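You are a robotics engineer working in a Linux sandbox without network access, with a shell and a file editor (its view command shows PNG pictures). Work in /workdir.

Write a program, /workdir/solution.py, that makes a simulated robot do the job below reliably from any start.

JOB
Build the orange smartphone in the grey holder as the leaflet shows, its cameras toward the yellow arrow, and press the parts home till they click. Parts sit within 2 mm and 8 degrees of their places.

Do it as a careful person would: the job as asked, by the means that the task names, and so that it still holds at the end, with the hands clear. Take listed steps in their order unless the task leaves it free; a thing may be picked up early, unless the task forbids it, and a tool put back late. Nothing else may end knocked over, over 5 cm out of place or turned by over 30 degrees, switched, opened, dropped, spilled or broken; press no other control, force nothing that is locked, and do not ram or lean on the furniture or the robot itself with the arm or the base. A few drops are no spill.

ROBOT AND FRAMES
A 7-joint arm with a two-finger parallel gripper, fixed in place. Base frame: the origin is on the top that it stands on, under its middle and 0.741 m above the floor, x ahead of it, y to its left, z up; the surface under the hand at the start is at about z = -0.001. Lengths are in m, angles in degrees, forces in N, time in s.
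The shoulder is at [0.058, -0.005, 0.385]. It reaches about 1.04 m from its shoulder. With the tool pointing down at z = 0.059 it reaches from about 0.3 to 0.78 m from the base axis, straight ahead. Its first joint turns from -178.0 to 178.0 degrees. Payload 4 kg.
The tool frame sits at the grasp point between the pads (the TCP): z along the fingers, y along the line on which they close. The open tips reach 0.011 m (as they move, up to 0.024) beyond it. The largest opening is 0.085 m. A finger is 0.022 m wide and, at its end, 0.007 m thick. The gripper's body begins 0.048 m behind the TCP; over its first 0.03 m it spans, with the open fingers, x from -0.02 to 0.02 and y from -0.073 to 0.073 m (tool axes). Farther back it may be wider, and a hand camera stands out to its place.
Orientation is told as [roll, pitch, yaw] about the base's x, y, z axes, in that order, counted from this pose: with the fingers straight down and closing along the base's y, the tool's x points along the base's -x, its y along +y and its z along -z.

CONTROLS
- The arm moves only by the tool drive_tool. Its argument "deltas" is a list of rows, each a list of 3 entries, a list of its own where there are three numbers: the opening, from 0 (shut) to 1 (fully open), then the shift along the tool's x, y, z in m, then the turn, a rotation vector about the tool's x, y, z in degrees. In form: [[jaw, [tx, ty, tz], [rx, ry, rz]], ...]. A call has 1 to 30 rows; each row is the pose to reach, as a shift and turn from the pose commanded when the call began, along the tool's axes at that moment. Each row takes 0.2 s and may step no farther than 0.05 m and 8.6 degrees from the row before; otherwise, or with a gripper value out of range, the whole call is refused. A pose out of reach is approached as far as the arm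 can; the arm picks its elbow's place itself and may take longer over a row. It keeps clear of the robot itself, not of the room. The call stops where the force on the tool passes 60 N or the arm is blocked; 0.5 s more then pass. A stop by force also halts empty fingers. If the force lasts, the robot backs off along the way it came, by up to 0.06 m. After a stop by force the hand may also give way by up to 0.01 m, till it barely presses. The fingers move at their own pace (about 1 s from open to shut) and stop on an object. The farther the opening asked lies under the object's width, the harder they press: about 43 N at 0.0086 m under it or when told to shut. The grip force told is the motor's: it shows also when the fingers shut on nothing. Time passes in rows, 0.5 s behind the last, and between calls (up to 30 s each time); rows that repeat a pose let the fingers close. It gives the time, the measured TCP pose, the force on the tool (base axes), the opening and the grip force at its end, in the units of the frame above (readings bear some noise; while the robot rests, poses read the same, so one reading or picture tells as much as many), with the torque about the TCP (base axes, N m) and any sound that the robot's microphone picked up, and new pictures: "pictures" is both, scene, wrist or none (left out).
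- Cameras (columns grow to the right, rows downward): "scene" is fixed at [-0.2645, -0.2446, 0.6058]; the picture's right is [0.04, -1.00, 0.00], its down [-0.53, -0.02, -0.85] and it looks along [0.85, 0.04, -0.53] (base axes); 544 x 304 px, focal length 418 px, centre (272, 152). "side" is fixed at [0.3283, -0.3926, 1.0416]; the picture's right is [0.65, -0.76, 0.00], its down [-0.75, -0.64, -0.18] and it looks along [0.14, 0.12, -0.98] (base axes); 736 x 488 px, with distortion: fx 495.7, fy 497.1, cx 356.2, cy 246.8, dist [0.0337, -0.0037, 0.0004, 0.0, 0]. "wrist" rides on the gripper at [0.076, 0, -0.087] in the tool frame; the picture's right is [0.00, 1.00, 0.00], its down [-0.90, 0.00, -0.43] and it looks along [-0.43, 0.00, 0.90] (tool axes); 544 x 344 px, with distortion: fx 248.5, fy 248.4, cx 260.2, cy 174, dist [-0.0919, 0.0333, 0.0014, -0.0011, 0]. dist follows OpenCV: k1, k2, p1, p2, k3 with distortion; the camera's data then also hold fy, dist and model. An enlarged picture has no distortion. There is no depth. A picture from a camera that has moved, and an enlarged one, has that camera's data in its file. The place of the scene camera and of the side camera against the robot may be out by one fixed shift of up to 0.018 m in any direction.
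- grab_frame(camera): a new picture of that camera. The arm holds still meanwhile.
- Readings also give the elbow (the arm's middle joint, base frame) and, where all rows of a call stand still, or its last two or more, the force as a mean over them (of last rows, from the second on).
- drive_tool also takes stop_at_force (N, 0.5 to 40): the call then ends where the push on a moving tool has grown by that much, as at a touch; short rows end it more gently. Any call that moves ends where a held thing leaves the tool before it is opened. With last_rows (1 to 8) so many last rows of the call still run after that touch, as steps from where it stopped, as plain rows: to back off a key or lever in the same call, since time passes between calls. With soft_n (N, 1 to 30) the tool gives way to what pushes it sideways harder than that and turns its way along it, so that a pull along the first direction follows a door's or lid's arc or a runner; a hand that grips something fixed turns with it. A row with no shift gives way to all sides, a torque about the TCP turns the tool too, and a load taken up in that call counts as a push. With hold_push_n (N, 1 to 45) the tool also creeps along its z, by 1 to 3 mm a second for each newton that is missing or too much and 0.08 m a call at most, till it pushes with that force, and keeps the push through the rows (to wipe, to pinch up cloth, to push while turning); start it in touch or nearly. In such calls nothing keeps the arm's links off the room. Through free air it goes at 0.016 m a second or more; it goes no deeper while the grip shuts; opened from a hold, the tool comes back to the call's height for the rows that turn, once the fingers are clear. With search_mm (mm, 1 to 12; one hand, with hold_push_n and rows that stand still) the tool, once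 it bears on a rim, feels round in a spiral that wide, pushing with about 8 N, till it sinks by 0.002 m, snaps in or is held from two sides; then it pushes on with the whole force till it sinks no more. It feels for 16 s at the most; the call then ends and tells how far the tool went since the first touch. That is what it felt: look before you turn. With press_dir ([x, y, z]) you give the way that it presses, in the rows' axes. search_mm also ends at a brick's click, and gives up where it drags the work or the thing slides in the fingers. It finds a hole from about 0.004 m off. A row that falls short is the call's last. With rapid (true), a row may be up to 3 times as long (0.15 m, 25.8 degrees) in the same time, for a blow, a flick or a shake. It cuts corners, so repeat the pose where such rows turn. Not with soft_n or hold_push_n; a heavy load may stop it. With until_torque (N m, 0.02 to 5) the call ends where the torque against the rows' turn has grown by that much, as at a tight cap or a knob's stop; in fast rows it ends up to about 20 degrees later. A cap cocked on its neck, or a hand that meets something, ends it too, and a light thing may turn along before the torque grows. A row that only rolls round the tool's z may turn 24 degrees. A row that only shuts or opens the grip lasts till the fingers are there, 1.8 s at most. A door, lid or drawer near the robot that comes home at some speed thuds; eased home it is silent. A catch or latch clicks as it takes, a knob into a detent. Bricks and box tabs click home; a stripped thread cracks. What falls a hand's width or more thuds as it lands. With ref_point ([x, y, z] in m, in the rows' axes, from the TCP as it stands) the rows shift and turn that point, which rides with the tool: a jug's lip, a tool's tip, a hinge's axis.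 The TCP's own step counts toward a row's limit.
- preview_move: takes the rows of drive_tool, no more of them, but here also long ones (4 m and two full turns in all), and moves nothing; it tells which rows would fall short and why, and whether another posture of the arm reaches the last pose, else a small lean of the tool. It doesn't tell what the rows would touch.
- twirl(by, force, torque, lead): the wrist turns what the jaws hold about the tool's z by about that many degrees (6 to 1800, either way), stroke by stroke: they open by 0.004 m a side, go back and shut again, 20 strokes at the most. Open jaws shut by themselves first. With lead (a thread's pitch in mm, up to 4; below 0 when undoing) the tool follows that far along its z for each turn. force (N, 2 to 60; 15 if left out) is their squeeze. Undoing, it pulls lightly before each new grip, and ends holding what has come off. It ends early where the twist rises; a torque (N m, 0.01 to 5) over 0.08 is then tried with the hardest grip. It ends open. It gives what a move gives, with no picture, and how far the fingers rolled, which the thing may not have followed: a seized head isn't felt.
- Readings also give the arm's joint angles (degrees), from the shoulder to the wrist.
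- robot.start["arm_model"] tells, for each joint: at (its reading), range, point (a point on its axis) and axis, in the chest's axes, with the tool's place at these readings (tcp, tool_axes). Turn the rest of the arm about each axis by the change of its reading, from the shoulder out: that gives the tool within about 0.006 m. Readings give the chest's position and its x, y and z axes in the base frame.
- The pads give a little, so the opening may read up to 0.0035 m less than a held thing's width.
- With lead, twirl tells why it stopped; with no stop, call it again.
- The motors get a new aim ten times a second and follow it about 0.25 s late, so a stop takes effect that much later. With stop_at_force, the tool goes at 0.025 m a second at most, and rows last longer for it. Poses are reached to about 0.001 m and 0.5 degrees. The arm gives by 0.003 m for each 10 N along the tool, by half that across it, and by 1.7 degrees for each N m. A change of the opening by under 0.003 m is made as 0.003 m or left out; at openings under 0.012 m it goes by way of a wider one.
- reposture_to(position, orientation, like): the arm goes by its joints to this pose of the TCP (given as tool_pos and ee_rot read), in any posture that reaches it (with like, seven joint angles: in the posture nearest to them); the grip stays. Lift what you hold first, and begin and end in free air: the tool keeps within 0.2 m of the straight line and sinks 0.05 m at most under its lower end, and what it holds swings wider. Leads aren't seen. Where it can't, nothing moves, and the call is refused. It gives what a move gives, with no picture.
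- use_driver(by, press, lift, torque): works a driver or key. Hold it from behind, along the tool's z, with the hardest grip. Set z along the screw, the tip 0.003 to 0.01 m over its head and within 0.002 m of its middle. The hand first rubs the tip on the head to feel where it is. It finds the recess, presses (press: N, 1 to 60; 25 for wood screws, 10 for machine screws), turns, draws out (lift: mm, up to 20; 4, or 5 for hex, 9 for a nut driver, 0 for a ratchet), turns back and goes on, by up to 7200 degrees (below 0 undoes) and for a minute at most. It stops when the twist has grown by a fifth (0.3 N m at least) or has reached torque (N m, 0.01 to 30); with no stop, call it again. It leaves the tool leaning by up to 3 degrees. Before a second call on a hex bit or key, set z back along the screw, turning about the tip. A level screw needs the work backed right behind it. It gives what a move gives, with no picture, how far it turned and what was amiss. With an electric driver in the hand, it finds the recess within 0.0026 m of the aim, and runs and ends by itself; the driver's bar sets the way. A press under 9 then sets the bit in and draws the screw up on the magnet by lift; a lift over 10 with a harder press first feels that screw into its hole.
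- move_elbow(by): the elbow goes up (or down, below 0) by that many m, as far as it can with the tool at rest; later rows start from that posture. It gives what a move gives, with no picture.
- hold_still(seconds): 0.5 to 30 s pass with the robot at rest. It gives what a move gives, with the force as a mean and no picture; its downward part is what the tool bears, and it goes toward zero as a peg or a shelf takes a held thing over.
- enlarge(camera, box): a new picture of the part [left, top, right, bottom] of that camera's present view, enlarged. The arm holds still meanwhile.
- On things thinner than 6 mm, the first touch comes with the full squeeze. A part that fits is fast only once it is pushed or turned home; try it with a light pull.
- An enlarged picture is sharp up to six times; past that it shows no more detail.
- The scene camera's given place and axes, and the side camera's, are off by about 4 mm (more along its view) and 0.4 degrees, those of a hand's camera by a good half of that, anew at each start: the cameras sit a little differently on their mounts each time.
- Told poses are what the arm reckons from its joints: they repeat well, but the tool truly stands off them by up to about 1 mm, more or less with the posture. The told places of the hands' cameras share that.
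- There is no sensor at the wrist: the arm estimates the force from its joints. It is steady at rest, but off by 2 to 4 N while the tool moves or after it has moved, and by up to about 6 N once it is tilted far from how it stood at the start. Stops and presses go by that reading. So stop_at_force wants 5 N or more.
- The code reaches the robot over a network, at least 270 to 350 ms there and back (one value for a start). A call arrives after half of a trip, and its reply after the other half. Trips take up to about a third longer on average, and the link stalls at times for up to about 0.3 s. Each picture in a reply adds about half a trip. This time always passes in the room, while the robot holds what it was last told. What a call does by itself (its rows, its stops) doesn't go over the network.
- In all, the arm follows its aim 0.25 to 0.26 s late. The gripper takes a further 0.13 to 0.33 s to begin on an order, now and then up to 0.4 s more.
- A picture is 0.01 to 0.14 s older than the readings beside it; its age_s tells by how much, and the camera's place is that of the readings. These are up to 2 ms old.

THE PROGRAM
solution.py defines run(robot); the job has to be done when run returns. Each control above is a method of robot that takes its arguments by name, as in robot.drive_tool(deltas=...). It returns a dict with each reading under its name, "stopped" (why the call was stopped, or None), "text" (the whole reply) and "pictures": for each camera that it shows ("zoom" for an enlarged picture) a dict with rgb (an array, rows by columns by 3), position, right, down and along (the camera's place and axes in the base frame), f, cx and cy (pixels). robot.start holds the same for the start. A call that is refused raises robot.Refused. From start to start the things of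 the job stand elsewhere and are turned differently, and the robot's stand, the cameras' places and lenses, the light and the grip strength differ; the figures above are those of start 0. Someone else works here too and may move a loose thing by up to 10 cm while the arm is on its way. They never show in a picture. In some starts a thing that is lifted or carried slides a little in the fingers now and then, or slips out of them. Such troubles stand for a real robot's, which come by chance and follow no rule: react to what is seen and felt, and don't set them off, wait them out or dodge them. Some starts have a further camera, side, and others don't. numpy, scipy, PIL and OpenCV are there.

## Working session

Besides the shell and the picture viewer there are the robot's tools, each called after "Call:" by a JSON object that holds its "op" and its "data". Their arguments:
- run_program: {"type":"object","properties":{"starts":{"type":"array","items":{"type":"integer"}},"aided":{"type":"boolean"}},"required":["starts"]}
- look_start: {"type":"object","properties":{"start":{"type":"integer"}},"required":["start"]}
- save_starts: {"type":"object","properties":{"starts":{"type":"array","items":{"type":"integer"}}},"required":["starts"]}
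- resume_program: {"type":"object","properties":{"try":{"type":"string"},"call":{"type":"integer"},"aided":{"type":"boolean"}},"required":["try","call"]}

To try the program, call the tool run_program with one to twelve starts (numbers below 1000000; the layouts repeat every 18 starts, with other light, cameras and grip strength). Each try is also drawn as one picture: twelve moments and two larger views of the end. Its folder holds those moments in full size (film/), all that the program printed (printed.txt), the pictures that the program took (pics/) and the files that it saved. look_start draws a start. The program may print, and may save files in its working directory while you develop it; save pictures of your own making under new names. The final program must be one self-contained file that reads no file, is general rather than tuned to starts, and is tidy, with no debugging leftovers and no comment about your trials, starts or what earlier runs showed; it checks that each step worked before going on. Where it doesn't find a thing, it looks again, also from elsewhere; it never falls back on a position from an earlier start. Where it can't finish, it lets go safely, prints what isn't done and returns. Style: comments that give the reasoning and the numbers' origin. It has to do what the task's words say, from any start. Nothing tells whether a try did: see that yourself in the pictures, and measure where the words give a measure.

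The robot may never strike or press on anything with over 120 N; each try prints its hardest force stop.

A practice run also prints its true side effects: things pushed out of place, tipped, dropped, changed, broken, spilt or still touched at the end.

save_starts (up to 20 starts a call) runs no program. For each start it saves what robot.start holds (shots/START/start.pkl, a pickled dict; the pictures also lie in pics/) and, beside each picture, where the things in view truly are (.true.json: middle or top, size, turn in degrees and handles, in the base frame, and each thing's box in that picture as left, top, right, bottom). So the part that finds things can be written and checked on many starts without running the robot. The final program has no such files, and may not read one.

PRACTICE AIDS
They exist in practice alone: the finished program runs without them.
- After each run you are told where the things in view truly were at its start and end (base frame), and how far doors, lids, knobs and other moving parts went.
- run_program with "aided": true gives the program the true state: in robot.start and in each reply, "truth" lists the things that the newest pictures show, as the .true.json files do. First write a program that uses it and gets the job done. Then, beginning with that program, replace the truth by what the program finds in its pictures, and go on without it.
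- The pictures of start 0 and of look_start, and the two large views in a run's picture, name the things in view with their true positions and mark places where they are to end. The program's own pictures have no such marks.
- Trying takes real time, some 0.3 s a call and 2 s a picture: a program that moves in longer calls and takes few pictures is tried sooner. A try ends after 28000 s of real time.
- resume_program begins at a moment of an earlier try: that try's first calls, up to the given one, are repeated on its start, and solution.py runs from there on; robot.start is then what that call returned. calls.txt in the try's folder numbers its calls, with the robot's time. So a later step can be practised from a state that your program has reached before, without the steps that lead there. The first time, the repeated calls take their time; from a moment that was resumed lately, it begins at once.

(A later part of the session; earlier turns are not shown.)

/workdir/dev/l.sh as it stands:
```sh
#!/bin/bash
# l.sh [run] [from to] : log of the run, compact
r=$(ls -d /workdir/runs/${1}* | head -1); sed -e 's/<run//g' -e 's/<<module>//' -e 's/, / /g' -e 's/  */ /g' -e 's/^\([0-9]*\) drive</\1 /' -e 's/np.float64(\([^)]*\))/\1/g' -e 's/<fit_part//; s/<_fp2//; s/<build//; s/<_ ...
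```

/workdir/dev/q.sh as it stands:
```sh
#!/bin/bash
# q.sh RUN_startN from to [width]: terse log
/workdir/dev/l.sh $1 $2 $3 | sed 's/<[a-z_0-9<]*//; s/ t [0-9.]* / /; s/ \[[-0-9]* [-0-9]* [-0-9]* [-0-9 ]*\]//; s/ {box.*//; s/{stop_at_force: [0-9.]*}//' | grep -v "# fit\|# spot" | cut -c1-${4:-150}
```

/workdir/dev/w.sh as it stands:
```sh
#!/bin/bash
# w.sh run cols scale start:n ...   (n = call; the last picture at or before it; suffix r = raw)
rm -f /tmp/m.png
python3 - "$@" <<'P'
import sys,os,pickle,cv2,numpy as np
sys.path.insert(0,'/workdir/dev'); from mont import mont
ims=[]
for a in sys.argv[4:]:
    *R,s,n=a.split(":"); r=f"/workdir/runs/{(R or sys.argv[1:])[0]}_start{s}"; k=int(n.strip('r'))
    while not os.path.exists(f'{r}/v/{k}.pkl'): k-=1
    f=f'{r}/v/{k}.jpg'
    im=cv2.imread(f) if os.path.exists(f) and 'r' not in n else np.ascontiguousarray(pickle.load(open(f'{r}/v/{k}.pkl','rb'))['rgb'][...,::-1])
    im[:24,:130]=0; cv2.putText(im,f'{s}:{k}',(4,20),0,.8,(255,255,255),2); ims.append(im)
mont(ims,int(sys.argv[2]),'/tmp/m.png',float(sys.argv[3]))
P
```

```bash
cd /workdir && cat src/2_kit.py; dev/w.sh 088 3 0.8 76:777r 76:784r 76:829r 76:934r 76:938r 76:1100r
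```

```text
# ------------------------------------------------------------------- the kit
# Sizes, patterns and colours are measured on enlarged pictures of the kit. A model's
# origin is the middle of its underside; +y is the end that goes toward the arrow.

STEEL, WHITE, BLACK, SLATE = (150, 150, 148), (185, 185, 180), (45, 45, 48), (100, 103, 112)
GOLD, COPPER, RED, ORANGE = (175, 138, 48), (170, 98, 52), (165, 45, 42), (195, 72, 42)
GREEN, BLUE, LENS, INK = (45, 108, 62), (40, 62, 120), (45, 55, 105), (15, 17, 27)
TABLE = (82, 114, 95)


@dataclass
class Face:
    """A level rounded rectangle of one colour.

    Where a wall has the colour of the face above it, the edge that shows is the wall's
    foot. `near` and `far` give that height for the sides toward and away from the camera.
    """
    colour: tuple
    w: float
    h: float
    z: float
    r: float = 0.0
    x: float = 0.0
    y: float = 0.0
    near: float = None
    far: float = None
    exact: bool = True  # whether the outline is true to the thing

    def depth(self, points):
        """How far points lie inside the outline (negative outside)."""
        d = abs(points[..., :2] - (self.x, self.y)) - (self.w / 2 - self.r, self.h / 2 - self.r)
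        return self.r - norm(np.maximum(d, 0), axis=-1) - np.minimum(d.max(-1), 0)

    def outline(self, step):
        """Rows of x, y, outward normal, near height and far height along the outline."""
        a, b, rows = self.w / 2 - self.r, self.h / 2 - self.r, []

        def spread(half):
            n = int(np.ceil(2 * half / step)) if half > 0.35 else 0
            return ((np.arange(n) + 0.5) * 2 / max(n, 1) - 1) * half

        for s in (1, -1):
            rows += [(u, s * self.h / 2, 0, s) for u in spread(a)]
            rows += [(s * self.w / 2, u, s, 0) for u in spread(b)]
        if self.r > 1.2 or not rows:
            n = 4 * int(np.ceil(2 * self.r / step))
            for t in (np.arange(n) + 0.5) * 2 * np.pi / n:
                c, s = np.cos(t), np.sin(t)
                rows.append((np.sign(c) * a + self.r * c, np.sign(s) * b + self.r * s, c, s))
        heights = [self.z if z is None else z for z in (self.near, self.far)]
        return np.array([(x + self.x, y + self.y, nx, ny, *heights) for x, y, nx, ny in rows])


def disc(colour, d, z, **more):
    return Face(colour, d, d, z, d / 2, **more)


def grid(colour, w, h, z, xs, ys, **more):
    return [Face(colour, w, h, z, x=x, y=y, **more) for x in xs for y in ys]


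class Model:
    """How a thing looks from above: faces painted one over the other."""

    def __init__(self, name, height, folds, faces, rim=True, behind=None, legs=0.0, bevel=0.0):
        self.name, self.faces, self.height, self.behind = name, faces, height, behind
        self.legs = legs  # a bracket is a thin plate on two legs of this height, at its ends along x
        self.folds = folds  # it looks the same after 1/folds of a turn; 0 if it is round
        self.size = np.array([2 * max(abs(f.x) + f.w / 2 for f in faces),
                              2 * max(abs(f.y) + f.h / 2 for f in faces)])
        self.colours = np.array([f.colour for f in faces] + [behind or BLACK], float)
        outlines = [f.outline(np.sqrt(self.size.prod()) / 40 + 0.4) for f in faces if f.exact]
        edges = np.vstack(outlines)
        inner, outer = (self.face_at(edges[:, :2] + s * edges[:, 2:4]) for s in (-0.1, 0.1))
        step = self.colours[outer] - self.colours[inner]
        keep = np.where(outer < 0, rim, step.any(1))
        # The colour step across an edge is known, except at the rim, where anything may lie behind.
        # Metal brightens and darkens with the light, so of a small step only the change of hue counts.
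        step -= step.mean(1, keepdims=True) * (abs(step.mean(1, keepdims=True)) < 40)
        known = ((outer >= 0) | bool(behind)) & (norm(step, axis=1) > 10)
        step *= (known / np.maximum(norm(step, axis=1), 1))[:, None]
        edges[:, :2] -= bevel * edges[:, 2:4]
        self.edges, self.steps = edges[keep], step[keep]
        self.widths = np.repeat([min(f.w, f.h) for f in faces if f.exact], [len(o) for o in outlines])[keep]
        # Points away from all edges, with the face that each lies on, for comparing colours.
        points = (np.random.default_rng(0).random((300, 2)) - 0.5) * self.size
        index, clear = self.face_at(points), np.min([abs(f.depth(points)) for f in faces], 0)
        keep = (index >= 0) & (clear > 0.2 + self.size.min() / 100)
        self.patches = np.c_[points, self.height_at(points)][keep], index[keep]

    @functools.lru_cache(maxsize=None)
    def blurred(self, blur):
        """The colours at the patches when details are smeared over `blur` mm."""
        points, own = self.patches
        index = self.face_at(points[:, None, :2] + blur * np.random.default_rng(0).normal(size=(24, 2)))
        return self.colours[np.where(index < 0, own[:, None], index)].mean(1)

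    def overturned(self):
        """The plain shapes that a fallen part may show: on its back and, if it is stout, on a side."""
        body, (w, h), t = self.faces[0], self.size, self.height
        folds = 2 if self.folds == 1 else self.folds
        bevel = 0.25 * (body.colour in (STEEL, GOLD, COPPER))  # a bright face ends where its bevel begins
        back = Face(body.colour, w, h, t - self.legs - 0.3, body.r, near=body.near if t > 5 else None)
        return [Model(self.name, t, folds, [back], behind=self.behind, legs=self.legs, bevel=bevel)] + [
            Model(self.name, high, 2, [Face(body.colour, long + 0.5 - 1.2 * min(body.r, 3), t - 0.2, high - 0.4)], bevel=bevel)
            for long, high in {(w, h), (h, w)} if high < 6 * t]

    def face_at(self, points):
        index = np.full(points.shape[:-1], -1)
        for k, face in enumerate(self.faces):
            index[face.depth(points) > 0] = k
        return index

    def height_at(self, points):
        return np.array([face.z for face in self.faces] + [-np.inf])[self.face_at(points)]

    def corners(self, margin=0.0):
        x, y = self.size / 2 + margin
        return np.array(list(itertools.product((-x, x), (-y, y), (0, self.height))))

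    def box(self, T, margin=0.0):
        corners = self.corners(margin)
        return T, corners[0], corners[-1]


FLOOR, RIM = 2.4, 3.8  # heights of the frame's pocket floors and of the walls between them

JACK = Model("headphone jack", 4.2, 2, [
    Face(GREEN, 7, 14, 4.0, 0.8), *grid(GOLD, 1.5, 2.2, 4.2, (-2, 2), (-4, 0, 4))])
EARPIECE = Model("earpiece", 3.4, 2, [Face(STEEL, 15, 9, 3.1, 0.8), Face(BLACK, 12, 6, 3.4, 1.5)])
FRONT_CAMERA = Model("front camera", 4.0, 4, [
    Face(GOLD, 9, 9, 3.7, 0.8), disc(BLACK, 6.4, 4), disc(LENS, 1.4, 4)])
REAR_CAMERA = Model("rear camera", 5.0, 4, [
    Face(STEEL, 12, 12, 4.6, 0.8), disc(BLACK, 9.4, 5), disc(LENS, 2, 5)])
MOTOR = Model("vibration motor", 3.4, 0, [disc(STEEL, 9.9, 3.1), disc(RED, 8, 3.4)])
CARD_READER = Model("memory card reader", 3.2, 2, [
    Face(STEEL, 11, 14, 2.9, 0.8), *grid(GOLD, 0.8, 8, 3.2, np.arange(-3.5, 4, 1.4), (0,))])
SIM_READER = Model("sim reader", 3.2, 2, [
    Face(STEEL, 11, 24, 2.9, 0.8), *grid(BLACK, 2, 4, 3.2, (-2.4, 2.4), (-7, 0, 7))])
SPEAKER = Model("loudspeaker", 4.2, 2, [
    Face(BLACK, 19, 15, 3.9, 1.5, near=0.5), Face(SLATE, 14, 10, 4.2, 2)])
PORT_BOARD = Model("charging port board", 4.2, 1, [
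    Face(GREEN, 28, 15, 1.5, 1, near=0.8), Face(STEEL, 8.8, 7, 4.2, 0.8, 2.6, -4, exact=False),
    Face(BLACK, 8, 3.4, 2.6, 0, -8, 3.7, near=1.6),
    *[Face(STEEL, 0.8, 1.5, 1.6, x=x, y=y) for x, y in ((-2.67, 5.5), (4.9, 5.25), (-9.87, -1.15))],
    *[Face(STEEL, 1.5, 0.8, 1.6, x=x, y=y) for x, y in ((5.33, 3.52), (-9.24, 0.52), (-6.97, -5.69), (-5.67, 0))]])
MAIN_BOARD = Model("main board", 2.6, 1, [
    Face(BLUE, 50, 22, 2.6, 1), Face(WHITE, 3.8, 13.2, 2.6, x=21.6),
    Face(GOLD, 14.55, 16.55, 1.6, 0.8, 11, near=2.6), Face(BLUE, 12.5, 14.5, 1.6, 0.5, 11),
    Face(GOLD, 24.55, 16.55, 1.6, 0.8, -10.5, near=2.6), Face(BLUE, 22.5, 14.5, 1.6, 0.5, -10.5),
    Face(BLACK, 8, 9, 1.6, x=11), Face(BLACK, 11, 11, 1.6, x=-13), Face(BLACK, 5, 7, 1.6, x=-3.5, y=2)])
SMALL_SHIELD = Model("small shield", 2.8, 2, [
    Face(COPPER, 14, 16, 2.5, 0.6), *grid(BLACK, 1, 1, 2.8, (-3.5, 3.5), (-4, 0, 4), r=0.5)])
LARGE_SHIELD = Model("large shield", 2.8, 2, [
    Face(STEEL, 24, 16, 2.5, 0.6), *grid(BLACK, 1, 1, 2.8, (-6, 6), (-4, 0, 4), r=0.5)])
BATTERY = Model("battery", 4.6, 1, [
    Face(BLACK, 40, 57, 4.2, 1.5, near=0.5), Face(WHITE, 38, 49, 4.6, 0.5, y=-3),
    Face(COPPER, 38, 5.6, 4.6, y=24.9)], rim=False)  # its black rim does not show on the frame
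WIDE_BRACKET = Model("wide bracket", 4.8, 2, [
    Face(BLACK, 53.2, 21, 4.6, near=3.8), Face(SLATE, 40, 14, 4.8)], legs=3.6)
NARROW_BRACKET = Model("narrow bracket", 4.2, 2, [
    Face(STEEL, 52.6, 14, 4.2), *grid(GOLD, 40, 1.4, 4.2, (0,), (-3, 3))], legs=3.0)
COVER = Model("orange cover", 7.8, 1, [
    Face(ORANGE, 59, 126, 7.8, 8, near=0), disc(GOLD, 8, 6.8, y=26),
    disc(BLACK, 10, 7.1, x=-18, y=51)], behind=SLATE)  # all else is less orange
COVER_PATCH = Model("patch of the cover", 7.8, 0, [disc(ORANGE, 7, 7.8)])
SENSOR = Model("fingerprint sensor", 2.8, 0, [disc(STEEL, 11.8, 2.5), disc(WHITE, 10, 2.8, exact=False)])
# In some light the sensor's steel is as bright as its white face. Only the edge between them tells its top from its back.
SENSOR_FACE = Model("sensor's face", 2.8, 0, [disc(STEEL, 11.8, 2.5), disc(WHITE, 10, 2.8)], rim=False)
GLASS = Model("camera glass", 2.8, 4, [
    Face(STEEL, 15, 15, 2.5, 1.5), Face(INK, 13, 13, 2.8, 1), disc(LENS, 7, 2.8)])

# The middles of the frame's pockets, which are 0.3 mm wider all round than their parts.
POCKETS = {JACK: (22, 50), EARPIECE: (-2, 53), FRONT_CAMERA: (12, 53), REAR_CAMERA: (-18, 51),
           MOTOR: (21, -32), CARD_READER: (21, -16), SIM_READER: (21, 6), SPEAKER: (15, -50),
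           PORT_BOARD: (-10.5, -50), MAIN_BOARD: (0, 31.5), BATTERY: (-6.5, -10.5)}
FRAME = Model("frame", RIM, 1, [
    Face(STEEL, 59, 126, FLOOR, 8), Face(BLACK, 56.4, 123.4, RIM, 6.7, near=FLOOR),
    *[Face(STEEL, *(part.size + 0.6), FLOOR, 0 if part.folds else 5.3, x, y, near=RIM)
      for part, (x, y) in POCKETS.items()]], rim=False)  # its shiny rim shows several edges

# The holder's bed carries the frame. The arrow is drawn as a disc inside its triangle.
PLATE, BED = 10.2, 24.0
SCREW_HEADS = grid(WHITE, 7.6, 7.6, PLATE + 1, (-42.5, 42.5), (-79, 79), r=3.8)
HOLDER = Model("holder", BED, 1, [
    Face(SLATE, 101, 174, PLATE, 6, near=0), Face(BLACK, 45, 134, BED, near=PLATE),
    *grid(BLACK, 67, 16, BED + 3, (0,), (-59, 59), near=PLATE), *SCREW_HEADS,
    disc(GOLD, 13, BED, y=75, exact=False)])
ARROW = Model("arrow", BED, 0, [disc(GOLD, 10, BED)])
HOLDER_BOXES = [  # round the plate, the bed, the corner blocks and the arrow
    ((-50.5, -87, 0), (50.5, 87, PLATE + 1)), ((-22.5, -67, 0), (22.5, 67, BED)),
    *[((x - 5.5, y - 8, 0), (x + 5.5, y + 8, BED + 3.9)) for x in (-28, 28) for y in (-59, 59)],
    *[((-half, 69, 0), (half, 88 - 1.2 * half, BED)) for half in (4, 7, 10, 13)]]

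# The sides of the two shut fingers as the wrist camera sees them, with the slit between the pads.
FINGERS = Model("fingers", 0, 2, [Face(SLATE, 11.2, 33.8, 0), Face(BLACK, 1.6, 33.8, 0)])

CATCH = 4.4  # a catch takes hold from 3.6 mm above its seat; lining a part up any lower would shake the frame
GENTLY = 1.9  # the lightest parts are lowered so far into their catches; dropped, they may bounce out


@dataclass(eq=False)
class Step:
    """A part, what it goes onto, and its seat there."""
    part: Model
    base: Model
    seat: np.ndarray
    proud: float = 0.0  # how far a catch holds it above its seat until it is pressed; 0 if it drops in
    walls: float = 1.6  # how high above the seat something is in its way
    sink: float = 0.0  # how far it is lowered once it is lined up

    @property
    def hover(self):
        """The height above the seat at which the part is lined up."""
        return max(self.walls + 0.35, CATCH * bool(self.proud))


def pocket(part, proud=0.0, **more):
    return Step(part, FRAME, level(*POCKETS[part], FLOOR), proud, **more)


# The leaflet's steps 2 to 12, one to a line. Within a line, the order leaves room for the fingers.
STEPS = [
    Step(FRAME, HOLDER, level(z=BED), walls=6, sink=6.35),
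    pocket(JACK), pocket(EARPIECE),
    pocket(FRONT_CAMERA, 1.4), pocket(REAR_CAMERA, 1.4),
    pocket(MOTOR), pocket(CARD_READER), pocket(SIM_READER),
    pocket(PORT_BOARD, 1.4), pocket(SPEAKER),
    pocket(MAIN_BOARD, 1.4, walls=5.2),  # the fingers reach below it, and have to stay above the jack
    Step(SMALL_SHIELD, MAIN_BOARD, level(11, 0, 1.8), 1.2, sink=GENTLY), Step(LARGE_SHIELD, MAIN_BOARD, level(-10.5, 0, 1.8), 1.2),
    pocket(BATTERY, 1.4, walls=4.2),
    *[Step(bracket, FRAME, level(0, y, RIM), 1.4, walls=4.6) for bracket, y in ((WIDE_BRACKET, 31.5), (NARROW_BRACKET, -50))],
    Step(COVER, FRAME, level(z=FLOOR), 1.4, walls=7, sink=2.95),
    *[Step(part, COVER, level(x, y, 6.8), 1.2, sink=GENTLY) for part, x, y in ((SENSOR, 0, 26), (GLASS, -18, 51))]]
```

View /tmp/m.png

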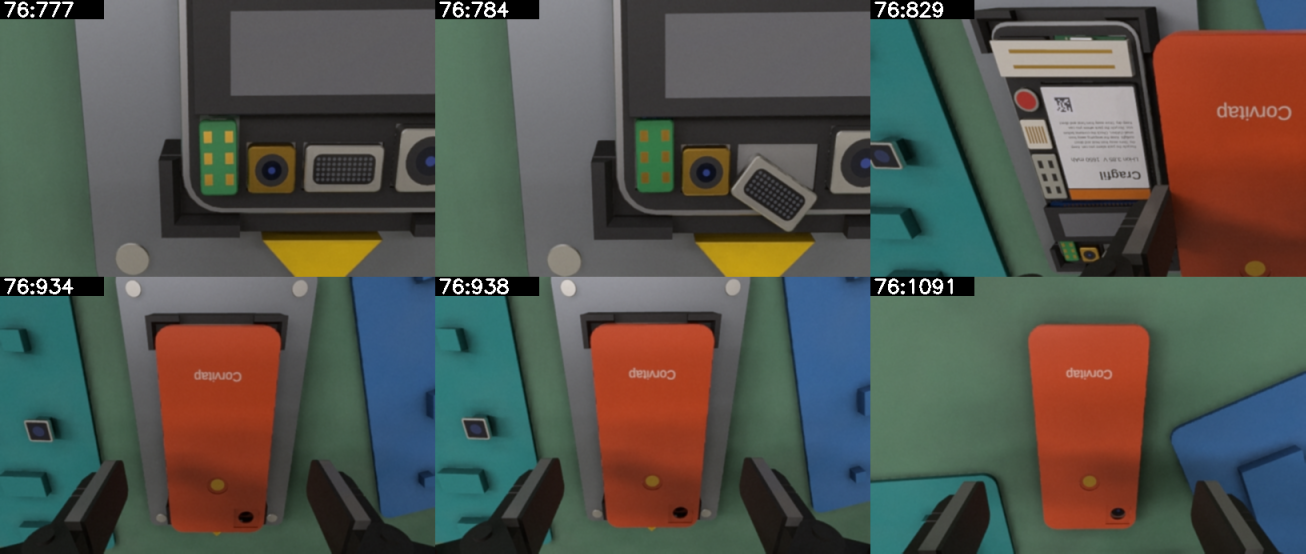

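```bash
cd /workdir && dev/q.sh 088_start1009 725 832 200 | cut -c1-170 | grep -v 'RES true' | head -150; dev/w.sh 088 4 0.6 1009:762r 1009:790r 1009:800r 1009:815r 1009:828r 1009:850r 1009:1020r 1009:1438r
```

```text
725 jog 9 [524.6 -227.1 48.5] [0.0 -0.4 33.5] F [0.2 0.2 0.7] o 59.2 38.0 
726 jog 9 [524.7 -227.1 48.8] [0.0 -0.4 33.4] F [0.0 0.4 0.2] o 59.2 38.3 
727 jog 9 [524.8 -227.6 48.1] [0.0 -0.4 33.4] F [-0.1 -0.2 0.9] o 59.2 38.1 
728 jog 6 [524.7 -227.5 48.9] [0.0 -0.4 33.4] F [0.4 0.3 0.7] o 59.2 38.2 
729 look
 # RES hold 729 [-0.3 0.25 0.14] [-0.4 -0.4 0.14] o 59.2
730 touch 3  [524.7 -227.7 46.2] [0.0 -0.4 33.4] F [0.2 0.6 1.1] o 59.2 37.6 
731 grip 1 [524.7 -227.8 46.0] [0.0 -0.4 33.5] F [0.1 0.5 1.1] o 63.1 0.0 
732 let_go 5 [524.4 -227.3 62.4] [0.0 -0.4 33.4] F [0.7 0.8 -0.6] o 63.1 0.1 
733 follow 7 [562.8 -202.4 123.9] [0.1 0.4 33.4] F [-1.2 -0.6 -0.4] o 0.0 27.4 
734 follow 9 [561.7 -202.1 359.7] [0.1 0.4 33.4] F [-0.1 0.5 -0.2] o 0.0 27.7 
735 reposture 0 [562.5 -202.5 360.2] [0.0 0.3 33.2] F [-1.2 1.3 -0.5] o 0.0 27.4 
736 follow 9 [563.1 -200.9 123.3] [0.0 -0.3 33.6] F [1.1 1.9 -0.1] o 0.0 27.5 
737 look
 # RES inspect 737 orange cover [0.09 -0.32 1.4 -0.35 0.0]
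738 follow 7 [524.3 -227.2 67.9] [0.2 -0.1 33.6] F [0.4 1.2 0.6] o 0.0 27.8 
739 follow 4 [525.0 -227.4 60.2] [-0.3 0.2 33.6] F [0.9 0.7 1.3] o 0.0 27.9 
740 touch 15  [525.2 -227.1 55.1] [-0.3 0.2 33.6] F [0.9 0.8 1.6] o 0.0 28.6 row 10 
 # RES feel 740 z 31.56 off 0.00
741 press 2 [525.4 -227.2 54.9] [-0.3 0.2 33.6] F [-0.5 1.3 6.5] o 0.0 28.9 
742 press 2 [525.7 -227.5 54.5] [-0.3 0.1 33.7] F [-2.3 2.2 12.4] o 0.0 29.2 
743 press 2 [525.8 -227.4 54.4] [-0.5 0.0 33.6] F [-1.7 1.9 16.9] o 0.0 29.3 
744 press 2 [525.8 -227.3 54.2] [-0.6 0.0 33.6] F [-2.8 1.4 20.5] o 0.0 28.7 
745 press 2 [525.4 -227.1 53.2] [-0.7 0.0 33.6] F [-3.4 2.5 24.5] o 0.0 28.8 {heard: snap}
746 press 2 [525.4 -227.0 53.1] [-0.7 0.0 33.6] F [-4.4 3.1 29.1] o 0.0 29.0 
747 press 7 [525.3 -228.0 62.5] [-0.3 0.2 33.6] F [-0.2 0.1 -2.6] o 0.0 27.3 
 # RES ====== fingerprint sensor call 747 real 1220
 # RES plan fingerprint sensor 0 [572.56 -418.82 2.51 -56.52 0.0] (w 11.8 yaw 90 shift 0.0 lean 0 foot 0 turn 0 doubts 0)
748 follow 12 [571.1 -418.9 67.9] [0.2 0.0 33.2] F [0.6 -0.1 -0.1] o 42.5 0.0 
749 look
 # readings 749 [(1.0 0 [569.54 -419.27 6.71 -56.52 1.31]) (1.0 0 [569.52 -419.28 6.76 -56.52 1.27])]
 # RES examine 749 0 [569.08 -419.58 7.69 -59.65 0.0]
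 # RES plan fingerprint sensor 0 [569.08 -419.58 7.69 -59.65 0.0] (w 11.8 yaw 90 shift 0.0 lean 0 foot 0 turn 0 doubts 0)
750 follow 7 [570.0 -419.0 34.4] [0.0 -0.1 30.5] F [-0.2 1.1 0.3] o 16.5 0.1 
751 touch 22  [570.0 -419.2 23.7] [0.0 0.0 30.5] F [0.4 0.4 2.2] o 16.5 0.4 row 16 
752 jog 8 [569.7 -419.2 29.3] [-0.1 -0.1 30.5] F [0.6 0.6 1.1] o 16.5 0.0 
753 grip 1 [569.7 -419.2 29.3] [-0.1 -0.1 30.5] F [0.5 0.7 1.1] o 13.2 0.1 
754 grip 1 [569.7 -419.3 29.3] [-0.1 -0.1 30.5] F [0.5 0.5 1.3] o 12.1 30.1 
755 look
 # RES hold 755 [-0.11 1.49 0.06] [-0.62 -0.03 -0.16] o 12.1
 # RES slide 755 [-1.8 0.1 0. ]
756 pick 9 [569.4 -418.8 68.1] [-0.1 -0.1 30.5] F [0.3 1.4 -2.3] o 12.1 30.0 
757 follow 12 [544.9 -214.0 68.0] [0.0 -0.7 33.5] F [-0.5 -0.9 -1.2] o 12.1 30.1 
758 follow 4 [545.4 -214.1 63.5] [0.0 -0.7 33.5] F [0.0 -0.1 -0.8] o 12.1 30.0 
759 look
 # RES hold 759 [-0.15 1.49 0.06] [-0.55 0.12 -0.16] o 12.1
760 jog 9 [545.1 -213.2 55.7] [0.0 -0.7 33.5] F [-1.8 -0.2 0.6] o 12.1 30.5 
761 jog 9 [545.1 -213.3 56.2] [0.0 -0.7 33.5] F [-0.6 0.0 1.0] o 12.1 30.0 
762 look
 # RES hold 762 [-0.11 1.49 0.06] [-0.61 -0.06 -0.16] o 12.1
 # RES shift 1.0
763 jog 9 [546.2 -213.7 56.5] [0.0 -0.7 33.5] F [1.5 0.9 0.1] o 12.1 30.0 
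764 jog 9 [546.2 -212.7 56.8] [0.0 -0.7 33.5] F [1.0 -0.5 1.1] o 12.1 30.3 
765 jog 6 [546.2 -212.7 55.9] [0.0 -0.7 33.5] F [0.7 -0.4 1.1] o 12.1 30.1 
766 look
 # RES hold 766 [-0.08 1.5 0.06] [-0.59 -0.1 -0.16] o 12.1
 # RES shift 1.0
767 jog 9 [547.1 -213.0 55.2] [0.0 -0.7 33.5] F [-0.3 0.5 1.1] o 12.1 30.3 
768 jog 9 [546.9 -211.8 56.8] [0.0 -0.7 33.5] F [-0.1 -0.1 0.2] o 12.1 30.6 
769 jog 9 [546.7 -212.5 56.4] [0.0 -0.7 33.5] F [-0.7 0.2 1.2] o 12.1 29.9 
770 look
 # RES hold 770 [-0.11 1.48 0.06] [-0.59 -0.09 -0.16] o 12.1
771 jog 9 [546.8 -212.6 56.3] [0.0 -0.7 33.5] F [0.2 0.9 0.4] o 12.1 29.7 
772 look
 # RES hold 772 [-0.11 1.5 0.06] [-0.56 -0.05 -0.16] o 12.1
 # RES shift 1.0
773 jog 9 [547.4 -211.8 56.5] [0.0 -0.7 33.5] F [-0.3 0.2 2.0] o 12.1 30.1 
774 jog 9 [547.8 -212.1 56.2] [0.0 -0.7 33.5] F [0.4 1.2 1.2] o 12.1 30.0 
775 look
 # RES hold 775 [-0.11 1.51 0.06] [-0.58 -0.04 -0.16] o 12.1
 # RES shift 1.1
776 jog 9 [549.0 -211.7 56.1] [0.0 -0.7 33.5] F [0.7 1.2 1.5] o 12.1 29.7 
777 jog 9 [548.5 -211.4 56.5] [0.0 -0.7 33.5] F [0.1 0.4 0.8] o 12.1 30.3 
778 look
 # RES hold 778 [-0.11 1.51 0.06] [-0.54 -0.04 -0.16] o 12.1
 # RES shift 1.0
779 jog 9 [548.9 -210.6 56.2] [0.0 -0.7 33.5] F [0.4 -0.8 1.1] o 12.1 29.7 
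780 jog 9 [550.1 -210.8 56.7] [0.0 -0.7 33.5] F [-0.4 -0.2 -0.1] o 12.1 30.6 
781 jog 9 [549.3 -211.2 55.9] [0.0 -0.7 33.5] F [-0.7 0.9 -0.7] o 12.1 29.7 
782 look
 # RES hold 782 [-0.1 1.49 0.06] [-0.52 -0.04 -0.16] o 12.1
 # RES shift 1.0
783 jog 9 [550.2 -210.1 56.1] [0.0 -0.7 33.5] F [-0.3 -0.1 0.2] o 12.1 30.1 
784 look
 # RES hold 784 [-0.1 1.5 0.06] [-0.6 -0. -0.16] o 12.1
785 touch 2  [550.4 -210.1 54.2] [0.0 -0.7 33.5] F [-1.2 0.6 2.0] o 12.1 30.2 
786 grip 1 [550.3 -210.1 54.3] [0.0 -0.7 33.5] F [-1.1 0.4 1.1] o 15.6 0.1 
787 let_go 5 [550.5 -210.4 65.5] [0.0 -0.7 33.5] F [0.4 0.4 -1.9] o 15.6 0.1 
788 follow 7 [588.7 -184.1 68.0] [0.0 0.2 33.8] F [-1.0 0.5 1.0] o 0.0 31.6 
789 look
 # RES shift 1.1
 # RES inspect 789 fingerprint sensor [-0.36 -2.3 1.2 -0.04 0.0]
790 follow 7 [550.6 -208.8 68.0] [0.0 0.0 33.5] F [-0.3 0.1 0.6] o 0.0 31.5 
791 follow 4 [550.2 -210.3 62.2] [0.0 0.0 33.5] F [-0.1 0.9 2.1] o 0.0 31.1 
792 touch 15  [550.1 -209.9 56.4] [0.0 0.1 33.5] F [-0.7 0.5 2.6] o 0.0 28.8 row 11 
 # RES feel 792 z 32.86 off -0.30
793 nudge 8 [552.3 -209.8 56.2] [-0.1 0.1 33.5] F [-1.2 -0.9 4.5] o 0.0 29.0 
794 rise 5 [552.3 -209.3 66.3] [0.0 0.0 33.5] F [-0.5 0.8 -1.7] o 0.0 31.1 
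 # RES nudge 794
795 follow 7 [589.3 -182.9 68.0] [0.0 0.0 33.5] F [-1.0 0.3 -0.1] o 0.0 31.9 
796 look
 # RES inspect 796 fingerprint sensor [-0.3 -2.11 1.2 0.03 0.0]
797 follow 7 [551.3 -209.1 68.2] [0.0 0.0 33.5] F [-0.2 1.7 0.4] o 0.0 31.0 
798 follow 4 [550.4 -209.2 61.9] [0.0 0.0 33.5] F [-1.0 1.8 0.3] o 0.0 31.1 
799 touch 15  [550.6 -209.4 56.3] [0.0 0.0 33.5] F [-0.7 1.0 1.5] o 0.0 28.6 row 10 
 # RES feel 799 z 32.76 off -0.40
800 nudge 8 [551.9 -209.5 56.1] [-0.1 0.1 33.4] F [-2.1 0.3 4.2] o 0.0 28.9 
801 nudge 18 [553.9 -208.1 56.0] [0.1 -0.2 33.4] F [-0.9 0.1 4.7] o 0.0 28.6 
802 rise 5 [552.8 -207.6 65.1] [0.3 -0.1 33.4] F [0.1 0.6 -1.3] o 0.0 31.1 
 # RES nudge 802
803 follow 7 [589.8 -183.2 68.1] [-0.1 0.0 33.5] F [-0.1 0.2 -0.4] o 0.0 31.6 
804 look
 # RES inspect 804 fingerprint sensor [-0.18 -0.27 1.2 0.08 0.0]
805 follow 7 [553.3 -207.7 67.9] [-0.1 0.0 33.5] F [0.4 0.2 1.0] o 0.0 31.2 
806 follow 4 [552.3 -208.1 62.6] [-0.1 0.0 33.5] F [0.1 1.2 2.0] o 0.0 30.9 
807 touch 15  [552.8 -208.4 56.3] [-0.1 0.0 33.5] F [0.6 0.7 2.4] o 0.0 29.0 row 11 
 # RES feel 807 z 32.76 off -0.60
808 press 2 [553.2 -208.6 56.1] [-0.2 -0.1 33.5] F [-0.8 1.5 6.9] o 0.0 29.2 
809 press 2 [553.1 -208.6 55.9] [-0.3 -0.1 33.5] F [-1.9 1.4 12.1] o 0.0 28.6 
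810 press 2 [553.1 -208.6 55.8] [-0.4 -0.2 33.5] F [-2.9 2.4 17.3] o 0.0 28.7 
811 press 2 [553.1 -208.8 55.8] [-0.5 -0.2 33.5] F [-4.7 2.0 22.7] o 0.0 29.4 
812 press 2 [553.1 -208.7 55.8] [-0.6 -0.2 33.4] F [-4.9 1.4 27.7] o 0.0 29.2 
813 press 2 [553.0 -208.7 55.7] [-0.7 -0.3 33.4] F [-4.5 1.7 30.3] o 0.0 28.8 
814 press 2 [553.0 -208.7 55.7] [-0.9 -0.4 33.4] F [-4.8 1.3 35.4] o 0.0 28.7 
815 press 2 [553.0 -208.7 55.6] [-0.9 -0.4 33.4] F [-6.9 2.3 41.1] o 0.0 28.8 
816 press 2 [553.0 -208.6 55.6] [-1.1 -0.5 33.4] F [-6.7 1.5 44.2] o 0.0 28.7 
817 press 2 [552.9 -208.7 55.6] [-1.2 -0.6 33.4] F [-6.6 2.1 47.4] o 0.0 28.6 
818 press 2 [552.9 -208.6 55.6] [-1.4 -0.6 33.4] F [-6.2 1.7 50.2] o 0.0 29.2 
819 press 2 [552.9 -208.6 55.6] [-1.6 -0.7 33.4] F [-6.1 0.9 53.0] o 0.0 28.6 
820 press 9 [553.5 -209.1 63.3] [0.1 -0.1 33.4] F [-0.6 1.9 -0.4] o 0.0 30.9 
821 follow 6 [552.1 -207.8 68.3] [0.1 -0.1 33.4] F [0.0 0.3 0.3] o 0.0 31.5 
822 follow 4 [552.6 -208.5 61.6] [-0.3 0.2 33.4] F [0.1 0.9 0.5] o 0.0 31.9 
823 touch 15  [552.7 -208.6 56.4] [-0.3 0.2 33.4] F [-0.8 0.6 1.3] o 0.0 29.4 row 11 
 # RES feel 823 z 32.86 off -0.30
824 nudge 5 [552.9 -208.8 56.2] [-0.3 0.2 33.4] F [-1.7 1.0 4.5] o 0.0 29.0 
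825 nudge 18 [554.3 -209.6 56.2] [-0.5 0.1 33.4] F [-1.0 0.8 5.3] o 0.0 28.6 
826 rise 5 [553.1 -207.9 64.9] [-0.3 0.2 33.4] F [1.1 0.5 -1.5] o 0.0 31.1 
 # RES nudge 826
827 follow 7 [590.3 -183.8 68.6] [0.0 -0.1 33.3] F [1.3 0.8 -1.1] o 0.0 31.6 
828 look
 # RES shift 1.9
 # RES inspect 828 fingerprint sensor [-0.35 -1.72 1.2 0.13 0.0]
>>> the fingerprint sensor does not go home as it lies
829 follow 4 [590.1 -183.7 80.5] [0.0 -0.1 33.3] F [0.4 0.9 -1.4] o 0.0 31.4 
 # RES ====== fingerprint sensor call 829 real 1368
 # RES plan fingerprint sensor 0 [553.03 -208.36 30.36 -56.52 0.0] (w 11.8 yaw 90 shift 0.0 lean 0 foot 0 turn 0 doubts 0)
830 follow 7 [553.4 -208.1 67.9] [0.0 -0.1 33.3] F [0.9 1.4 0.1] o 42.0 0.1 
831 look
 # readings 831 [(1.0 0 [552.1 -208.63 31.78 -56.52 0.38])]
 # RES examine 831 0 [552.06 -208.64 31.83 -56.52 0.0]
```

View /tmp/m.png

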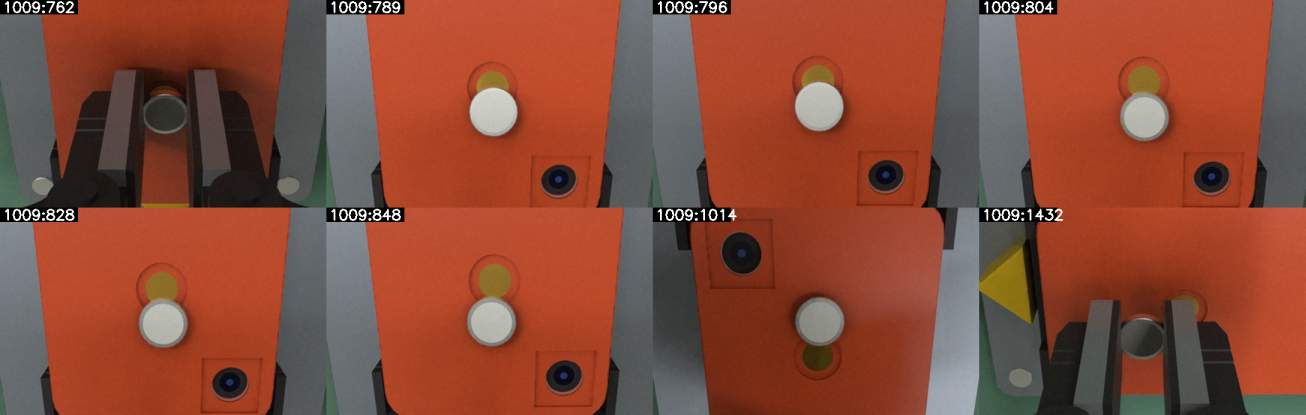

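```bash
cd /workdir && for r in 084 086 088; do python3 dev/s.py $r | grep -E 'fingerpri|camera gl' | grep '~' | cut -c1-120; done | head -30; dev/q.sh 088_start1032 212 275 200 | cut -c1-170 | grep -v 'RES true' | head -120; dev/w.sh 088 4 0.6 1032:224r 1032:228r 1032:232r 1032:236r 1032:242r 1032:250r 1032:257r 1032:268r
```

```text
823 fingerpri: (y-90) ~0.9 ~0.9 [-.1 -.3 0] z-0.3 snap@13
819 camera gl: (y90) ~1.0 ~1.0 ~1.0 ~2.7 [-.2 2.6 0] !camera glass does not go home as it lies
846 camera gl: (y90) ~0.8 [-.1 .7 -1] z-0.1 snap@8 !T end VERDICT [('orange cover', None), ('fingerprint sensor', None),
766 camera gl: (y0) ~0.7 [-.3 .1 -1] z0.2 snap@12 !T end VERDICT [('orange cover', None), ('fingerprint sensor', None), 
905 fingerpri: (y-90) ~0.8 [.1 -.4 1] z-0.2 snap@13
938 camera gl: (y-90) ~1.0 [.1 -.3 0] z0.1 snap@9 !T end VERDICT [('orange cover', None), ('fingerprint sensor', None), 
819 camera gl: (y-90) ~0.8 [-.3 -.1 -0] z0.1 snap@15 !T end VERDICT [('orange cover', None), ('fingerprint sensor', None
879 camera gl: (y-90) ~0.7 [-.1 -.4 -1] z0.4 snap@12 !T end VERDICT [('orange cover', None), ('fingerprint sensor', None
887 camera gl: (y-90) ~0.7 [-.1 .0 0] snap@0/touch z-0.5 !T end VERDICT [('orange cover', None), ('fingerprint sensor', 
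793 fingerpri: (y90) ~1.0 ~1.0 ~0.7 [-.1 -1.4 -0] z0.1 NUDGE ~1.0 [.1 -.1 -0] z-0.2 snap@11
836 camera gl: (y90) ~0.8 [.1 .5 5] z0.3 NUDGE [-.2 -.1 -1] z0.4 snap@10 !T end VERDICT [('orange cover', None), ('finge
950 camera gl: (y180) ~1.1 [-.1 .3 0] z-0.1 snap@14 !T end VERDICT [('orange cover', None), ('fingerprint sensor', None)
735 fingerpri: (y180 s-6 L4) ~0.9 ~0.8 [.1 .5 0] z0.0 snap@7
773 camera gl: (y180) ~0.9 ~0.8 [-.2 .4 -0] z0.2 snap@12 !T end VERDICT [('orange cover', None), ('fingerprint sensor', 
790 fingerpri: (y0) ~1.0 [-.2 -.2 -0] z-0.2 snap@11
823 camera gl: (y0) ~0.7 [.0 -.1 -0] snap@-1/touch z-0.3 !T end VERDICT [('orange cover', None), ('fingerprint sensor', 
869 camera gl: (y90) ~1.1 ~0.9 [-.1 -.0 0] z0.2 snap@4 !T end VERDICT [('orange cover', None), ('fingerprint sensor', No
715 fingerpri: (y-90) ~0.9 [.0 -.3 1] z-0.4 snap@14
742 camera gl: (y-90) ~0.9 [-.1 -.1 -0] snap@2/touch z-1.1 !T end VERDICT [('orange cover', None), ('fingerprint sensor'
841 camera gl: (y-90) ~0.8 [-.4 -.2 0] z0.1 snap@12 !T end VERDICT [('orange cover', None), ('fingerprint sensor', None)
873 camera gl: (y-90) ~0.7 [-.0 -.2 -0] snap@-0/touch z-0.2 !T end VERDICT [('orange cover', None), ('fingerprint sensor
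812 fingerpri: (y90) ~0.8 ~1.0 [.1 .1 -0] z-0.1 snap@5
803 fingerpri: (y90) ~1.2 [-.3 -.1 0] snap@1/touch z-1.4
833 camera gl: (y90) ~0.9 [.2 .2 -1] z0.1 snap@16 !T end VERDICT [('orange cover', None), ('fingerprint sensor', None), 
747 fingerpri: (y90) ~1.0 ~1.0 ~1.0 ~1.1 ~1.0 ~1.0 ~1.1 [-.4 -2.3 -0] z-0.3 NUDGE [-.3 -2.1 0] z-0.4 NUDGE [-.2 -.3 0] z
839 fingerpri: [5.3 -2.0 0] z-0.5 NUDGE [.9 -.3 0] z-0.4 NUDGE [-.3 .0 0] z-0.6 z-0.5 NUDGE ~1.2 [.2 -.6 0] z-0.7 z-0.6 
1281 fingerpri: [3.9 -.3 0] z-0.2 NUDGE [1.0 -.5 0] z-0.4 NUDGE [-.3 .3 0] z-0.7 z-0.5 NUDGE ~1.1 [.8 .8 0] z-0.5 NUDGE 
1350 fingerpri: [2.6 .7 0] z-0.4 NUDGE [2.2 .6 0] z-0.4 NUDGE ~1.7 [-.2 -2.0 0] z-0.4 NUDGE [.1 .6 0] z-0.6 z-0.3 NUDGE 
764 fingerpri: (y0) ~1.1 [-.4 .3 0] z-0.4 snap@10
781 fingerpri: (y180 s-6 L4) ~0.7 ~0.7 [.4 -.2 0] z-0.1 snap@8
212 look
 # RES ====== front camera call 212 real 433
 # RES plan front camera 0 [584.74 177.28 1.45 -123.4 0.0] (w 9 yaw -90 shift 0.0 lean 0 foot 0 turn 0 doubts 0)
213 follow 14 [585.0 177.6 68.8] [0.2 0.1 146.8] F [0.4 1.4 0.0] o 38.7 0.1 
214 look
 # readings 214 [(0.97 0 [582.92 176.97 7.33 -121.98 0.29]) (0.97 0 [582.88 176.99 7.27 -121.92 0.22])]
 # RES examine 214 0 [582.8 177.03 7.12 -120.04 0.0]
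 # RES plan front camera 0 [582.8 177.03 7.12 -120.04 0.0] (w 9 yaw -90 shift 0.0 lean 0 foot 0 turn 0 doubts 0)
215 follow 7 [582.9 176.8 35.4] [-0.2 0.1 149.6] F [-0.7 1.5 -1.3] o 14.0 0.0 
216 touch 22  [582.5 177.0 24.4] [-0.1 0.1 149.6] F [-1.1 0.4 -0.5] o 14.0 0.1 row 16 
217 jog 6 [583.3 176.6 31.2] [-0.2 0.1 149.6] F [-1.1 0.6 -1.5] o 14.0 0.0 
218 grip 1 [583.3 176.6 31.3] [-0.2 0.1 149.6] F [-1.2 0.6 -1.6] o 10.8 0.1 
219 grip 1 [583.3 176.6 31.3] [-0.2 0.1 149.6] F [-1.2 0.6 -1.5] o 8.8 40.0 
220 look
 # RES hold 220 [-0.23 -0.69 0.01] [ 0.09 -0.05 0.51] o 8.8
221 pick 9 [583.6 176.7 68.3] [-0.2 0.1 149.6] F [-0.2 1.4 -1.1] o 8.8 39.9 
222 follow 14 [419.2 -5.5 68.9] [0.1 -0.2 144.9] F [-1.0 1.1 -1.6] o 8.8 39.9 
223 follow 4 [419.5 -5.3 58.9] [0.1 -0.2 144.9] F [-1.8 0.5 -0.5] o 8.8 40.0 
224 look
 # RES hold 224 [-0.23 -0.7 0.01] [ 0. -0.11 0.05] o 8.8
 # RES shift 0.7
225 jog 9 [420.3 -4.5 50.9] [0.1 -0.2 144.9] F [-1.2 0.6 -0.1] o 8.8 40.1 
226 jog 9 [420.3 -5.2 51.3] [0.1 -0.2 144.9] F [-1.1 -0.1 -0.3] o 8.8 40.6 
227 jog 9 [419.8 -4.8 51.3] [0.1 -0.2 144.9] F [-0.1 0.1 -0.7] o 8.8 39.9 
228 look
 # RES hold 228 [-0.23 -0.69 0.01] [ 0.05 -0.1 -0.19] o 8.8
229 jog 9 [418.8 -4.6 51.7] [0.1 -0.2 144.9] F [0.7 0.3 -0.8] o 8.8 39.8 
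230 jog 9 [418.9 -5.1 51.4] [0.1 -0.2 144.9] F [0.2 1.9 0.6] o 8.8 39.9 
231 look
 # RES hold 231 [-0.23 -0.69 0.01] [ 0.08 -0.1 -0.26] o 8.8
 # RES shift 0.9
232 jog 9 [418.8 -4.0 51.5] [0.1 -0.2 144.9] F [0.1 2.6 -0.1] o 8.8 39.5 
233 jog 9 [419.2 -5.0 51.3] [0.1 -0.2 144.9] F [-0.4 2.4 0.2] o 8.8 39.6 
234 jog 9 [418.3 -4.4 51.6] [0.1 -0.2 144.9] F [-0.7 2.0 -1.1] o 8.8 39.9 
235 jog 9 [418.3 -4.3 51.4] [0.1 -0.2 144.9] F [-0.7 1.7 0.0] o 8.8 39.6 
236 jog 9 [418.7 -4.3 51.3] [0.1 -0.2 144.9] F [-1.0 1.6 0.6] o 8.8 39.8 
237 look
 # RES hold 237 [-0.23 -0.69 0.01] [ 0.09 -0.1 0.02] o 8.8
238 jog 9 [418.8 -4.3 51.6] [0.1 -0.2 144.9] F [-1.3 1.6 0.2] o 8.8 39.9 
239 look
 # RES hold 239 [-0.24 -0.69 0.01] [ 0.12 -0.09 -0.12] o 8.8
240 jog 9 [419.1 -4.7 51.4] [0.1 -0.2 144.9] F [-1.4 1.6 -0.3] o 8.8 39.6 
241 jog 9 [418.2 -4.4 51.4] [0.1 -0.2 144.9] F [-1.5 1.0 -1.1] o 8.8 39.6 
242 jog 9 [418.9 -5.1 51.6] [0.1 -0.2 144.9] F [0.5 1.2 -1.2] o 8.8 39.8 
243 jog 9 [418.8 -4.1 51.3] [0.1 -0.2 144.9] F [-0.1 2.0 0.1] o 8.8 39.5 
244 jog 9 [419.1 -4.4 51.7] [0.1 -0.2 144.9] F [0.1 2.2 -1.4] o 8.8 39.6 
245 jog 9 [418.5 -4.5 51.3] [0.1 -0.2 144.9] F [0.7 0.8 -2.0] o 8.8 39.6 
246 look
 # RES hold 246 [-0.23 -0.69 0.01] [ 0.1 -0.07 0.04] o 8.8
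247 grip 1 [418.5 -4.6 51.2] [0.1 -0.2 144.9] F [0.1 0.6 -1.6] o 12.7 0.1 
248 let_go 5 [418.7 -4.7 64.4] [0.1 -0.2 144.9] F [-0.3 1.2 -1.7] o 12.7 0.0 
249 follow 7 [380.7 21.4 68.4] [-0.5 0.1 145.0] F [-0.5 0.4 -0.2] o 0.0 32.6 
250 look
 # RES shift 1.4
 # RES inspect 250 front camera [0.15 0.13 1.4 35.53 0.0]
251 follow 10 [427.3 -3.8 68.9] [0.1 -0.2 -178.6] F [0.3 2.0 -0.8] o 0.0 32.1 
252 follow 4 [426.5 -4.0 56.8] [0.0 -0.1 -179.1] F [0.6 1.0 -1.0] o 0.0 32.3 
253 touch 15  [426.7 -3.7 51.8] [0.0 -0.1 -179.1] F [0.5 1.7 -0.7] o 0.0 32.0 row 10 
 # RES feel 253 z 28.26 off 0.10
254 nudge 22 [425.9 -6.5 51.8] [0.3 -0.3 154.2] F [0.1 1.1 -1.2] o 0.0 32.2 row 17: the force on the tool passed it {stops so far: 1 the hardest at 60
>>> the arm stopped in row 17: the force on the tool passed its limit at 60 N (the readings are from after the stop); the commanded pose is now the measured one
255 follow 4 [425.9 -6.5 68.8] [0.2 -0.2 154.2] F [-1.0 1.6 -1.9] o 0.0 32.1 {stops so far: 1 the hardest at 60 N}
 # RES ====== front camera call 255 real 508
 # RES plan front camera 0 [419.9 -4.25 24.16 -88.83 0.0] (w 9 yaw -90 shift -6.5 lean 16 foot 0 turn tip16 doubts 0)
256 follow 15 [423.5 -4.9 68.6] [0.1 15.9 -178.8] F [-0.2 1.0 -0.5] o 38.7 0.1 {stops so far: 1 the hardest at
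257 look
 # readings 257 [(0.93 0 [418.77 -4.1 23.34 -108.93 0.36]) (0.93 0 [418.78 -4.1 23.34 -108.92 0.37])]
 # RES examine 257 0 [418.76 -4.12 23.3 -108.76 0.0]
 # RES plan front camera 0 [418.76 -4.12 23.3 -108.76 0.0] (w 9 yaw 180 shift 10.2 lean -12 foot 0 turn 0 doubts 0)
258 follow 27 [421.1 2.6 68.3] [0.0 -12.0 71.0] F [0.1 2.5 0.4] o 38.7 0.0 {stops so far: 1 the hardest at 
259 look
 # readings 259 [(0.99 0 [419.07 -5.01 24.4 -110.98 0.15]) (0.99 0 [419.07 -4.99 24.38 -110.97 0.13])]
 # RES examine 259 0 [419.08 -4.95 24.33 -110.99 0.0]
 # RES plan front camera 0 [419.08 -4.95 24.33 -110.99 0.0] (w 9 yaw 180 shift -3.2 lean 4 foot 0 turn 0 doubts 0)
260 follow 12 [418.4 -6.8 69.2] [-0.3 3.9 69.1] F [0.1 0.5 -0.5] o 38.7 0.1 {stops so far: 1 the hardest at 
261 look
 # readings 261 [(1.0 0 [418.93 -4.86 24.86 -111.24 0.47]) (1.0 0 [418.92 -4.88 24.89 -111.22 0.51])]
 # RES examine 261 0 [418.96 -4.73 24.66 -111.32 0.0]
262 follow 7 [418.4 -6.5 54.8] [0.0 3.8 68.6] F [-1.1 0.9 0.0] o 14.0 0.0 {stops so far: 1 the hardest at 60 N}
263 jog 8 [418.8 -7.2 51.3] [0.1 3.8 68.6] F [-1.7 0.5 0.3] o 14.0 0.0 {stops so far: 1 the hardest at 60 N}
264 jog 8 [417.9 -6.5 51.2] [0.0 3.8 68.6] F [-1.5 0.6 0.3] o 14.0 0.0 {stops so far: 1 the hardest at 60 N}
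265 jog 8 [417.6 -7.3 51.3] [0.1 3.8 68.6] F [-1.3 1.2 -0.4] o 14.0 0.0 {stops so far: 1 the hardest at 60 N}
266 grip 1 [417.6 -7.3 51.2] [0.1 3.8 68.6] F [-1.3 1.2 -0.4] o 10.8 0.1 {stops so far: 1 the hardest at 60 N}
267 grip 1 [417.8 -7.2 51.8] [0.0 3.8 68.6] F [-0.6 1.5 1.1] o 0.0 29.8 {stops so far: 1 the hardest at 60 N}
>>> the fingers missed the front camera
268 grip 1 [417.4 -7.3 51.2] [0.1 3.8 68.6] F [-0.5 1.4 -0.8] o 14.0 0.0 {stops so far: 1 the hardest at 60 N}
269 follow 4 [417.7 -7.4 69.0] [0.0 3.8 68.6] F [0.3 0.1 -0.8] o 14.0 0.0 {stops so far: 1 the hardest at 60 N}
 # RES ====== front camera call 269 real 527
270 follow 7 [436.9 38.1 68.4] [0.2 0.4 68.5] F [0.2 0.4 -0.3] o 0.0 32.0 {stops so far: 1 the hardes
271 look
 # RES inspect 271 front camera [0.14 0.15 1.4 0.37 0.0]
272 follow 7 [422.8 0.9 69.1] [0.3 -0.2 55.5] F [-1.2 1.0 1.1] o 0.0 32.2 {stops so far: 1 the hardest at 60 N}
273 follow 4 [423.4 1.9 55.8] [-0.3 0.2 55.5] F [-1.5 1.1 -0.1] o 0.0 32.0 {stops so far: 1 the hardest at 60 N}
274 touch 15  [423.7 1.6 51.6] [-0.3 0.2 55.5] F [-1.7 0.7 0.4] o 0.0 30.1 row 10 {stops so far: 1 the hardest at 6
 # RES feel 274 z 28.06 off -0.10
275 press 2 [423.8 1.7 51.3] [-0.4 0.2 55.5] F [-2.6 0.5 6.2] o 0.0 29.9 {stops so far: 1 the hardest at 60 N}
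```

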